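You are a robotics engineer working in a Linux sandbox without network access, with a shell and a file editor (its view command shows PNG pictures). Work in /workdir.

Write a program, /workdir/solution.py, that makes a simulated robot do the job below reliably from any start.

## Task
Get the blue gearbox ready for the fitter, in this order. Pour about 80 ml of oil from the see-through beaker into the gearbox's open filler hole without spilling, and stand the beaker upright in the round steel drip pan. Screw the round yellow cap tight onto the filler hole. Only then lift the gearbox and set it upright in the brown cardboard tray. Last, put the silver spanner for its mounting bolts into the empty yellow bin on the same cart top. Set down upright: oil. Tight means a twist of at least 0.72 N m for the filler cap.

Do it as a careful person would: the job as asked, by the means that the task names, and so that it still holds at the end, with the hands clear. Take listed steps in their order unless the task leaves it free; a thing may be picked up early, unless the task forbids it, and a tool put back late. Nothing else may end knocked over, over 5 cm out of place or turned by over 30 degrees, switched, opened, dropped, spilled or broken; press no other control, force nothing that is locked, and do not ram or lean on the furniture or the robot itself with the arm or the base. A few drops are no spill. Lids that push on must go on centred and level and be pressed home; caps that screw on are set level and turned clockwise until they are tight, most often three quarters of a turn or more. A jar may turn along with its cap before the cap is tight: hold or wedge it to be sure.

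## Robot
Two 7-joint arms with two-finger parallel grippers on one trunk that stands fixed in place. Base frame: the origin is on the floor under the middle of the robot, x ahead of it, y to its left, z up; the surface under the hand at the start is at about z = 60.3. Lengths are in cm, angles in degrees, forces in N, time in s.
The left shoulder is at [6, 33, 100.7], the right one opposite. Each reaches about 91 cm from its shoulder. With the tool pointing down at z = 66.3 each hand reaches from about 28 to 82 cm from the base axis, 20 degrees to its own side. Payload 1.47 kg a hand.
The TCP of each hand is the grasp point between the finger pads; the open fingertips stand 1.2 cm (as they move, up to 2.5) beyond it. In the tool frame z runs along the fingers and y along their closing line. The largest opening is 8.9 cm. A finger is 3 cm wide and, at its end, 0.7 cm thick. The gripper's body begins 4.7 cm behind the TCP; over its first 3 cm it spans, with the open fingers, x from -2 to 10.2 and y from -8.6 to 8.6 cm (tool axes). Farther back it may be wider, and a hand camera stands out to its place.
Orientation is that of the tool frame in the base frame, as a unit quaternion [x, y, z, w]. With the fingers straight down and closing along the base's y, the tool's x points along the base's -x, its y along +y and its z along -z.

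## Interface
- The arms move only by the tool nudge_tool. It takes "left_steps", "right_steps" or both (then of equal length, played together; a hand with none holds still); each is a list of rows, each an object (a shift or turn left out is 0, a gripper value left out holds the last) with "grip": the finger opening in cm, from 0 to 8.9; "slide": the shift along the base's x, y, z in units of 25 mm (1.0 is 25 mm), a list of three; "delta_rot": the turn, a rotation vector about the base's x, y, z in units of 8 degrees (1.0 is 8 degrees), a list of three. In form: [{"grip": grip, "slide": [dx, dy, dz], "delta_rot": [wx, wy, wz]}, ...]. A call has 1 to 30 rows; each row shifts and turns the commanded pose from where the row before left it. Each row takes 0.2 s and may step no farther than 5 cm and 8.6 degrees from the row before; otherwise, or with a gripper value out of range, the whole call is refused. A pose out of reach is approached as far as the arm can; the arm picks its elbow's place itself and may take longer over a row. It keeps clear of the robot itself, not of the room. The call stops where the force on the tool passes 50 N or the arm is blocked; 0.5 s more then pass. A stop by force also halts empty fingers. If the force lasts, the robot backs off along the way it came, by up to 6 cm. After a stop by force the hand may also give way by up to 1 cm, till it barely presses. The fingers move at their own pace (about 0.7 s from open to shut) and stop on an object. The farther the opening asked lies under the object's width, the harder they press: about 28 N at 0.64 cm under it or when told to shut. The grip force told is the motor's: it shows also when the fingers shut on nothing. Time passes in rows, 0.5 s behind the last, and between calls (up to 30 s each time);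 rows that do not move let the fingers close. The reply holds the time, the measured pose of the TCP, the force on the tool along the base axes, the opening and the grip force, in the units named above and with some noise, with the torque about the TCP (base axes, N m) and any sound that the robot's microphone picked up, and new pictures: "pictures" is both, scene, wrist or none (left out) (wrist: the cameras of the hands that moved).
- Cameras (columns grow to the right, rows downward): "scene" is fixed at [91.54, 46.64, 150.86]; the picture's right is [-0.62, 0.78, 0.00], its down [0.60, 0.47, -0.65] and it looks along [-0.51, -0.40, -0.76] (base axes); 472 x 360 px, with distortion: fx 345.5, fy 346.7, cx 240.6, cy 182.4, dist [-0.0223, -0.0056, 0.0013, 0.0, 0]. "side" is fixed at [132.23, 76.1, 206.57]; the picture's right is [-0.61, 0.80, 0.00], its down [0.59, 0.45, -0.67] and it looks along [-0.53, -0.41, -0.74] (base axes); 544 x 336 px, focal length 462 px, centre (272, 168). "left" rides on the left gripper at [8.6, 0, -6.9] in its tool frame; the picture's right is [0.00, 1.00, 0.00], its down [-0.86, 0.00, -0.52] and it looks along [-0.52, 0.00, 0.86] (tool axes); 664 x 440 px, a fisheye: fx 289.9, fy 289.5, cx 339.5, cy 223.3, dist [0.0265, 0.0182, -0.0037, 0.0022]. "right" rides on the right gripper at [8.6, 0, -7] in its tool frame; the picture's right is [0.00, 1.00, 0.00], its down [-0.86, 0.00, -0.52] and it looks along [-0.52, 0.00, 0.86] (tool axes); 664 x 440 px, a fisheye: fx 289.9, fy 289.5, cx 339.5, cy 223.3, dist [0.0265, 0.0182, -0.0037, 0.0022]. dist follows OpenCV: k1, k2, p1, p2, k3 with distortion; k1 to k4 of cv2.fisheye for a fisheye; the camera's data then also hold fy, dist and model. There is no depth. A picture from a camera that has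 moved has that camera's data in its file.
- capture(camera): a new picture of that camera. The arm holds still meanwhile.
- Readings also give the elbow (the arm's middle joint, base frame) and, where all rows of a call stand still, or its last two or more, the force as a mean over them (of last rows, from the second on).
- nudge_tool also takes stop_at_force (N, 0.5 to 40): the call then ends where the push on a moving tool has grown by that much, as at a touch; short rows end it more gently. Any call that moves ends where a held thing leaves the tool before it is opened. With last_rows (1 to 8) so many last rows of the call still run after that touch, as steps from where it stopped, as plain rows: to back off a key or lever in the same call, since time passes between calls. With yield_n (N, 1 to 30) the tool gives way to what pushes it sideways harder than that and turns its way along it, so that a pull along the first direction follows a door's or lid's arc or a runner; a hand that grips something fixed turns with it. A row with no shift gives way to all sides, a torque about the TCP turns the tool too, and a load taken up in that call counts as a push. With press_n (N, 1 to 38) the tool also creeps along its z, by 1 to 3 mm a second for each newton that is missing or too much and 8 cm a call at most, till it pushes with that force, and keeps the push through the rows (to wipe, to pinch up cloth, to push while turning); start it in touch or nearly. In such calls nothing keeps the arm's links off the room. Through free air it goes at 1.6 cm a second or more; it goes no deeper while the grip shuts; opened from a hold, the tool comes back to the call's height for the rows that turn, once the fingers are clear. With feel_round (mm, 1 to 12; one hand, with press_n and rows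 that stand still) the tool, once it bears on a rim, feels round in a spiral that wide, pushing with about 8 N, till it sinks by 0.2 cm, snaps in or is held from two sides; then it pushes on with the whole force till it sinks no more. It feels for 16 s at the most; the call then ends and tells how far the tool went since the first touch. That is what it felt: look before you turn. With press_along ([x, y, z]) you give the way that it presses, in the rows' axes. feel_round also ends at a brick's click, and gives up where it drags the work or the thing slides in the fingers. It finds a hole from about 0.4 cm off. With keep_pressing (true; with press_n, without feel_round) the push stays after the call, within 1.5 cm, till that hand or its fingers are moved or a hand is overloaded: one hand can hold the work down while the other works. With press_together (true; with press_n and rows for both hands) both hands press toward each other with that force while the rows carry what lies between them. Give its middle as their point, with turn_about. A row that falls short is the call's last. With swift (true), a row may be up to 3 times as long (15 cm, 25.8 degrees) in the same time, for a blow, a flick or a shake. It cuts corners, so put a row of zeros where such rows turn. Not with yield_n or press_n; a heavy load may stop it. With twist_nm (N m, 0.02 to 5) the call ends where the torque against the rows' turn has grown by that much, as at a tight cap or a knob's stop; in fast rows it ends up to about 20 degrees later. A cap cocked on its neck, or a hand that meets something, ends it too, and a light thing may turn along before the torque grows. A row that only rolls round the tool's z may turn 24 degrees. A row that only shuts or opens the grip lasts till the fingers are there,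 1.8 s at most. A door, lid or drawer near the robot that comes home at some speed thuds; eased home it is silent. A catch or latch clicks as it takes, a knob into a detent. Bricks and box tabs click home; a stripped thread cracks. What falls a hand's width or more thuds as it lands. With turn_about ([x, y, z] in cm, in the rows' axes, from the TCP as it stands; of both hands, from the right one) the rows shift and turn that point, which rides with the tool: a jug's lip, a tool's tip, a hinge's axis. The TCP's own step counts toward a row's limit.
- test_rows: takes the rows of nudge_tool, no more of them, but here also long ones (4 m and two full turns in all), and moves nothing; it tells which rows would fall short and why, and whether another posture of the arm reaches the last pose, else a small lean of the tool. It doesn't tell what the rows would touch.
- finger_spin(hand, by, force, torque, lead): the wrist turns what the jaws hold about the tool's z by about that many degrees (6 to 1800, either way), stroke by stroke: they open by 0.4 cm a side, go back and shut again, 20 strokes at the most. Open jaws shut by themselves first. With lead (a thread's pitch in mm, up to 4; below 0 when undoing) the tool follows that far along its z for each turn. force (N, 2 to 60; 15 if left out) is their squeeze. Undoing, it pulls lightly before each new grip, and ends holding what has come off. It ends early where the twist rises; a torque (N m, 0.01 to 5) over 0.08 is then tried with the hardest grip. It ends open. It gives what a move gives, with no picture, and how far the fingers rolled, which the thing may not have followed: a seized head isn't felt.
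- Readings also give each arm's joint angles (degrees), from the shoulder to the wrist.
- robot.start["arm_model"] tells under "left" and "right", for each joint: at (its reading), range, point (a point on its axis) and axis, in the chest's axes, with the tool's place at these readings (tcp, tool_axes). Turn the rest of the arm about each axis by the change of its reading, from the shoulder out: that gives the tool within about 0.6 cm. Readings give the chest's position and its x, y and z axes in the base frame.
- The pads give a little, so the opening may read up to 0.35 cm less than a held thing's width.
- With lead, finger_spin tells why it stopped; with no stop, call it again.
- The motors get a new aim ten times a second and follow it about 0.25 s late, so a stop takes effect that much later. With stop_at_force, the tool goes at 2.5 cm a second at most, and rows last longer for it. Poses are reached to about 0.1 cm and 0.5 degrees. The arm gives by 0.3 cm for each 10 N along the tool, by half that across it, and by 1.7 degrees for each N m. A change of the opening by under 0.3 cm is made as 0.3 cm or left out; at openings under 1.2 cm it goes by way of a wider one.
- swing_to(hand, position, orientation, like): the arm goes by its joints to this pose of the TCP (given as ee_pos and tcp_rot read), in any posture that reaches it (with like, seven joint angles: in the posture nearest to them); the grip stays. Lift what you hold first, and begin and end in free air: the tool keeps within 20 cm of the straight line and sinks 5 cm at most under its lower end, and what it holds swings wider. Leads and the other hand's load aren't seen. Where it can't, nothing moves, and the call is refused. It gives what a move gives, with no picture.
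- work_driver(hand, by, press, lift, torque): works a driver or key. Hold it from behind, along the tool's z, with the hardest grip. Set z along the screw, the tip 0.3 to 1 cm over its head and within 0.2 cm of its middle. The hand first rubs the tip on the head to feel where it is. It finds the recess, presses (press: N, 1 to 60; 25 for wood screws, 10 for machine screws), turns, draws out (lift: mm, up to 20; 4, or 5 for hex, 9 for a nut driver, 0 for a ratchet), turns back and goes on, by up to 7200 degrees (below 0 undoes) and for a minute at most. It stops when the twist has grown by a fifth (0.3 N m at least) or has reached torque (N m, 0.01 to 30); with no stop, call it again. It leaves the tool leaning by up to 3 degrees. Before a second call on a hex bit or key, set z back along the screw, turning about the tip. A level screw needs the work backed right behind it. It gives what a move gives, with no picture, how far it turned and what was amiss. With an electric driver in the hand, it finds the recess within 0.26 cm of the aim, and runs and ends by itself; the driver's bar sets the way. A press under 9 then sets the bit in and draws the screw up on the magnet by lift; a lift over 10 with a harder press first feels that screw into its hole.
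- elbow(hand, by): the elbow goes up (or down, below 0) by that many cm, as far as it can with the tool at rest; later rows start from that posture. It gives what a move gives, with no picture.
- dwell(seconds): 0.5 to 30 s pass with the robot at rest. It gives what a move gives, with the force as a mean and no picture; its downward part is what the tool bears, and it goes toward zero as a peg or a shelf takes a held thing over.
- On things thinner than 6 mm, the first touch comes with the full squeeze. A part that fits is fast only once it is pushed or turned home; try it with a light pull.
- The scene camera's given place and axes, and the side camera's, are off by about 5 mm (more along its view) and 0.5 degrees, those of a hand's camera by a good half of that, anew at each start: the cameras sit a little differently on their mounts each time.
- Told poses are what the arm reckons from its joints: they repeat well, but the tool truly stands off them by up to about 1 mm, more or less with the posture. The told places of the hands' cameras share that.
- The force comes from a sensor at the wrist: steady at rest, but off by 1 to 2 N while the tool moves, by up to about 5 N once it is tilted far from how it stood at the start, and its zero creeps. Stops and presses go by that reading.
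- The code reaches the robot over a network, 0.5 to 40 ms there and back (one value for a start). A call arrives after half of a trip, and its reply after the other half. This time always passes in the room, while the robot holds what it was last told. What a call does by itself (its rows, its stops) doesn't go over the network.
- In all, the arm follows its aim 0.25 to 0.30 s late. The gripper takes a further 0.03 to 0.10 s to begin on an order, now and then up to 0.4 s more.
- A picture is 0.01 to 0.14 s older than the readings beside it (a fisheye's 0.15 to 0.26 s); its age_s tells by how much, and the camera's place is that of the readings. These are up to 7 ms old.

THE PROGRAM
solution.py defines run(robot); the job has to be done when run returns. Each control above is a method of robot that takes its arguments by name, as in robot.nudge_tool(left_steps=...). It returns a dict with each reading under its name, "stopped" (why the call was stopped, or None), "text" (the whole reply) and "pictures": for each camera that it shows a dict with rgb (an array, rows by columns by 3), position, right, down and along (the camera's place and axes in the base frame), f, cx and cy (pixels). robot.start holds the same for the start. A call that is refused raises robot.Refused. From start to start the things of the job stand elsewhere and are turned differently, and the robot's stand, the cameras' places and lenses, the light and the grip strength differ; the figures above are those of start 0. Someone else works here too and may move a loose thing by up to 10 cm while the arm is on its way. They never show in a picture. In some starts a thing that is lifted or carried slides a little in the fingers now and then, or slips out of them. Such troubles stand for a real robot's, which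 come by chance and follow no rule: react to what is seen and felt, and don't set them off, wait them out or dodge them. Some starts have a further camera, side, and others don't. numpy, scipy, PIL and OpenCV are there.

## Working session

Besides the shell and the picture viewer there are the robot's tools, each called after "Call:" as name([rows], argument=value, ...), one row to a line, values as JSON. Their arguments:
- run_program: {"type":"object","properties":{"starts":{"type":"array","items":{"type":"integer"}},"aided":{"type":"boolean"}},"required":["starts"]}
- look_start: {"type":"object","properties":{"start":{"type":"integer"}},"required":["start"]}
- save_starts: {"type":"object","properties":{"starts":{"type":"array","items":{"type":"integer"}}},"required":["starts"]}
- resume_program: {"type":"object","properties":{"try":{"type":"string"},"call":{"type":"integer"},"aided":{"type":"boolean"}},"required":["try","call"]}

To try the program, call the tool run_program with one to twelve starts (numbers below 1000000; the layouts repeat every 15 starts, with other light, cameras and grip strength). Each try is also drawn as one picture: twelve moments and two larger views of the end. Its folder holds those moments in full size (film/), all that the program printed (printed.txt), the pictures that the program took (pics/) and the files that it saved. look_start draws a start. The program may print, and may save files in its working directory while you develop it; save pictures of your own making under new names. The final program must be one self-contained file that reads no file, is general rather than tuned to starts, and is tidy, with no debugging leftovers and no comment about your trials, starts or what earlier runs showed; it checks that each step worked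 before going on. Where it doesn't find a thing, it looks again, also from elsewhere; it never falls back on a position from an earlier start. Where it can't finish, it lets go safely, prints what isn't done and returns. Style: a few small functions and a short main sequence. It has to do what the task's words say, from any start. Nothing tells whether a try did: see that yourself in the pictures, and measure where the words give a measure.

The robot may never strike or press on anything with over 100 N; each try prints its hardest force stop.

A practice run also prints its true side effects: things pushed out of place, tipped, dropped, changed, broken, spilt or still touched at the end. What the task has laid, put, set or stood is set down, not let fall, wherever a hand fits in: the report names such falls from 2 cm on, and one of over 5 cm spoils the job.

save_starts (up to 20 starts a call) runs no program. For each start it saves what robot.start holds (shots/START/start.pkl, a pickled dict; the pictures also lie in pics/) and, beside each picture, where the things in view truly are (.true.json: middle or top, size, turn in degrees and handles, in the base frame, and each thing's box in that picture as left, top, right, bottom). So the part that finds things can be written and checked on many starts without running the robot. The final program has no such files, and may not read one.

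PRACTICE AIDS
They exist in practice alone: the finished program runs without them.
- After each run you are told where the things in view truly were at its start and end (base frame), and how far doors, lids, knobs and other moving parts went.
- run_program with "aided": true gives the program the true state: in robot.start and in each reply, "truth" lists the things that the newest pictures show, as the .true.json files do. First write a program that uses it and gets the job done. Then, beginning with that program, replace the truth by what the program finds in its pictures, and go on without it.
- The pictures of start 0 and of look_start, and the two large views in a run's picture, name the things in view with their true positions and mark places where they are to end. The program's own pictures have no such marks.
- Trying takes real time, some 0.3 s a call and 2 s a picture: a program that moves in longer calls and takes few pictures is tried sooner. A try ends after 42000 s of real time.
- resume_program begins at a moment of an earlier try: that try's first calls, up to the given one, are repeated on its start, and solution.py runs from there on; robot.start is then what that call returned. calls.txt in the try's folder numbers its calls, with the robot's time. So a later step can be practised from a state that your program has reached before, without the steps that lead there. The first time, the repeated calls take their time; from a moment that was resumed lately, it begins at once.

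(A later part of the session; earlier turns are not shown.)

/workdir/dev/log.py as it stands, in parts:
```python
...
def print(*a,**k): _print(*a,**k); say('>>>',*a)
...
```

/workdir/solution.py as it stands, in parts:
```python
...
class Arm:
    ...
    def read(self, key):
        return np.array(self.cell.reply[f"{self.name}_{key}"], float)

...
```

View /workdir/v/end0.png

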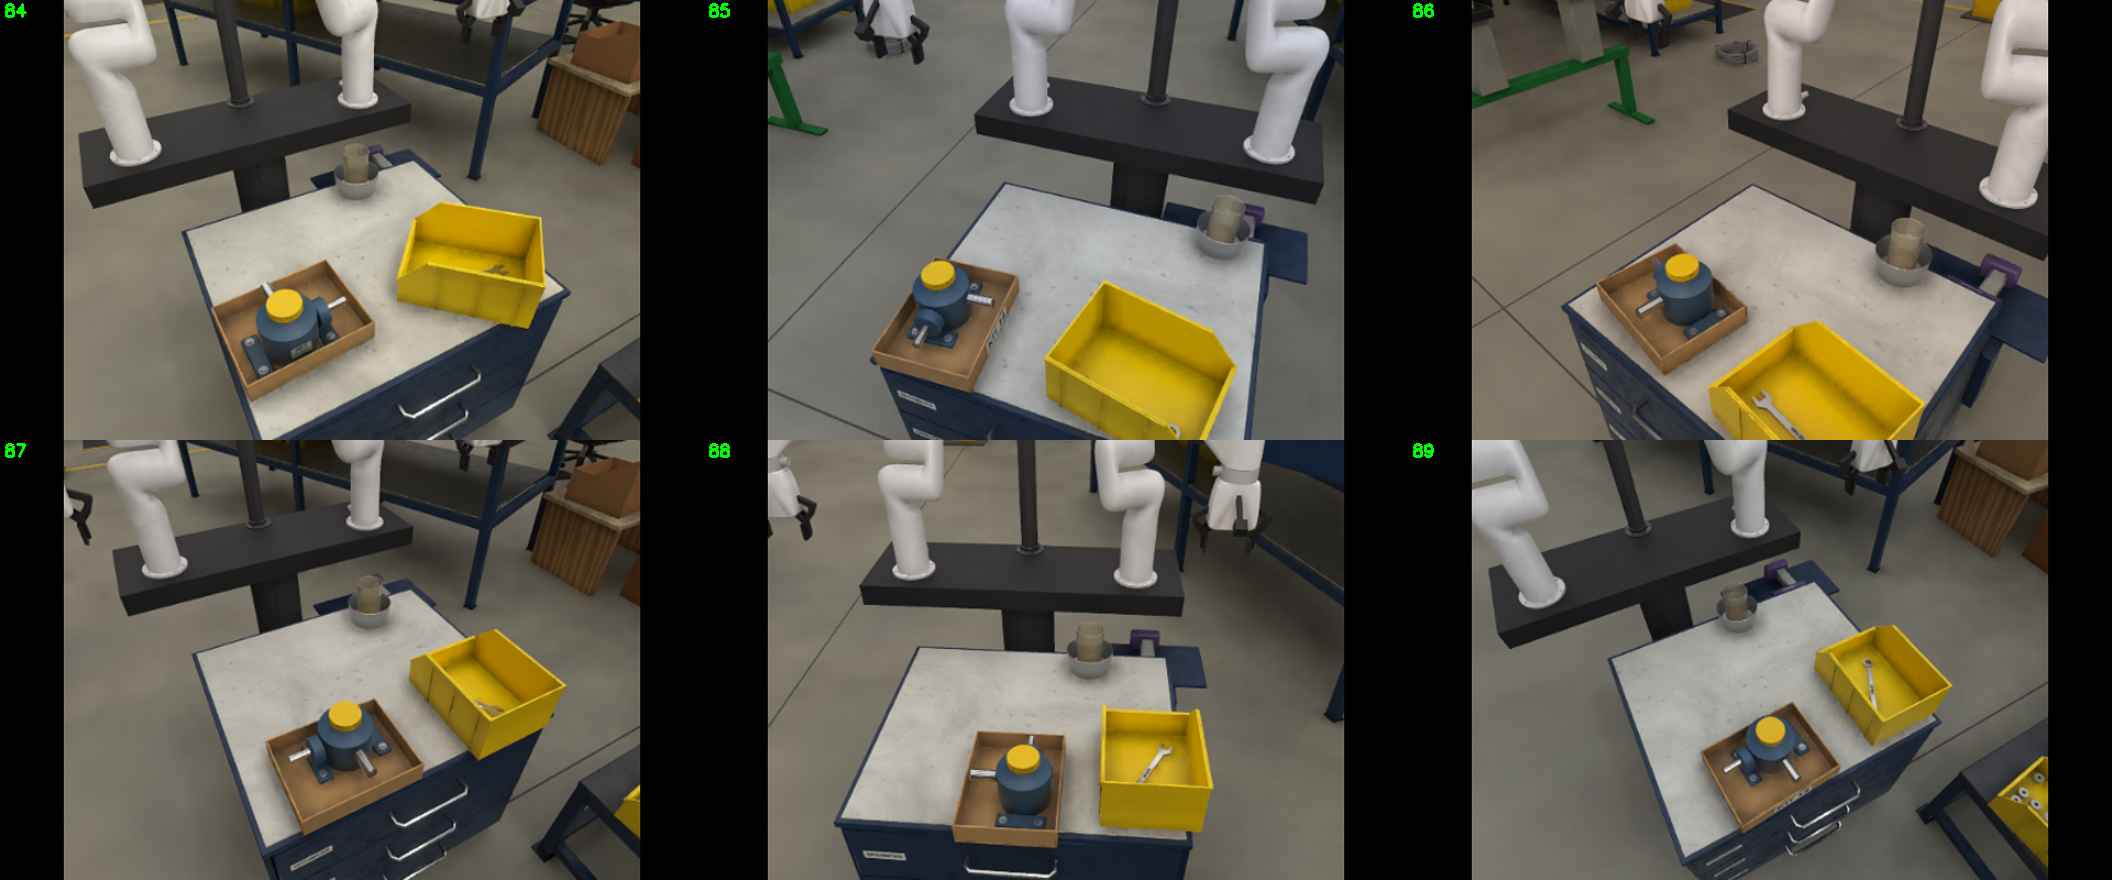

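View /workdir/v/end1.png

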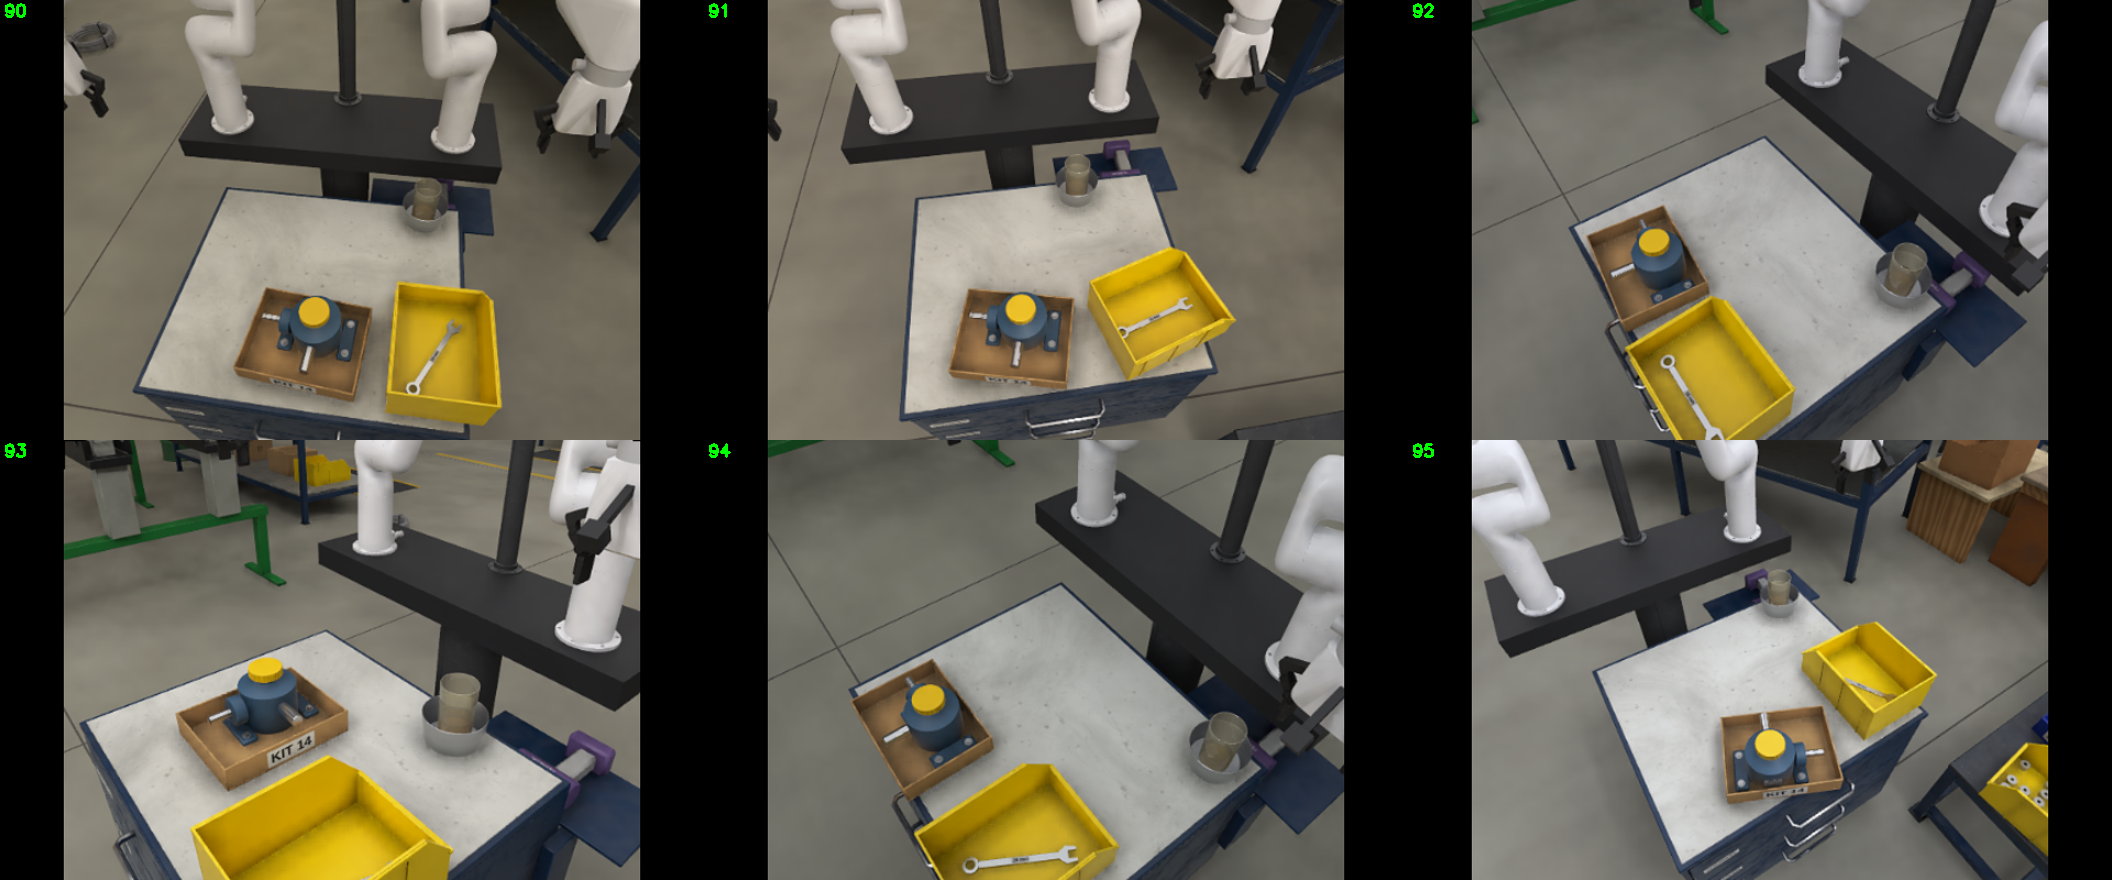

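```bash
cd /workdir; head -5 runs/043_start84/calls.txt | cut -c1-200; echo; cat runs/043_start{84..95}/calls.txt | sed -E 's/[0-9.]+/N/g' | sort | uniq -c | sort -rn | head -20 | cut -c1-200
echo; grep -nE "open\(|pickle|truth|np\.load|np\.save|imwrite|imread|time\.sleep|TODO|debug|trial" solution.py; echo "--- comments"; grep -nE "#" solution.py | grep -v -- "-----" | cut -c1-150; python3 - <<'EOF'
import ast,re
s=open('/workdir/solution.py').read(); t=ast.parse(s)
names=[n.name for n in ast.walk(t) if isinstance(n,(ast.FunctionDef,ast.ClassDef))]
names+=[x.id for n in t.body if isinstance(n,ast.Assign) for g in n.targets for x in ast.walk(g) if isinstance(x,ast.Name)]
print('unused:',[n for n in names if len(re.findall(r'\b'+n+r'\b',s))<2])
EOF
cmp solution.py runs/043_start95/solution.py && echo "identical to the tried file"
```

```text
1 3.0 s swing_to
2 6.4 s swing_to
3 7.8 s swing_to
4 9.6 s swing_to
5 10.6 s dwell

   1968 N N s nudge_tool
   1263 N N s dwell
   1078 N N s capture
    319 N N s swing_to

1342:def way_into_the_open(cell):
1380:            drag_spanner(cell, lean, at(cell.places["bin"], TABLE) - middle if inside[0] else way_into_the_open(cell))
--- comments
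16:FLOOR = 0.4                  # of the pan, the tray and the bin, above the table
20:WIDTHS = {"beaker": (6.4, 7.4), "cap": (5.85, 6.85), "shaft": (0.8, 2.8), "spanner": (0.25, 1.9)}    # in a grip
22:CRUISE = TABLE + 26          # hands travel at this height
23:FLAT = 35                    # a hand that tilts by more may come into line with the forearm
24:WRIST_BEHIND, WRIST_ASIDE = 24.7, 7.6        # from the grasp point
25:SHOULDER_TORQUE = 48.5       # N m
26:GENTLE = 0.5                 # the pace with a load
154:SPANNER_END = 10.4           # from its middle
175:# the score from which on a find is sure, the turn after which it looks alike, outlines, [(colour, weight, where)]
202:CELL = 0.4                   # of the grid on which things are searched for
214:        self.image = np.dstack([(r + g + b) / 3, (r + g) / 2 - b, r - g])    # light, yellowness, redness
350:# upright solids: (x, y, half length, half width, rounding, height)
360:WRIST_RADIUS = 4.5           # of its housing, whose middle lies somewhere on WRIST_CIRCLE in the tool frame
467:        self.put_back = None         # the pose in which the hand can put back what it holds
598:        self.looks = dict(LOOKS)             # of the things that are still to be handled
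748:DOSE = 80                            # ml
749:CLING = 14                           # ml: oil is thick, so this much more stays in the beaker than its lean allows
750:BEAKER_TILT = 45                     # of the hand that holds the beaker upright; its camera looks into it
937:TIGHT = 0.9                          # N m
938:CAP_GRIP = 0.7                       # the grasp point above the cap's top
939:CAP_TRAVEL = 0.4                     # from lying on the neck to tight
940:STROKE = 280                         # the most that the hand turns clockwise with one grip
1052:WEIGHT = 21.5                        # N: too much for one hand, so one takes the cap and the other a shaft
1053:OPENINGS = OPEN, 3.8                 # of the hand at the cap and of the hand at the shaft
1054:CAP_SHARE = 0.58                     # of the weight
1055:STAND_OFF = 3.6                      # hands come down and leave this far behind their grips
1056:LOW, OVER_WALL, ALOFT = 2.5, 7, 19   # lifts above the cart
1057:ELBOW_OUT = [-15, 45, 25, -25, 0, -25, 0]     # spares the shoulder
1269:OVER_BIN = 15.5                      # the lift at which the spanner passes over the bin's wall
unused: []
identical to the tried file
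```

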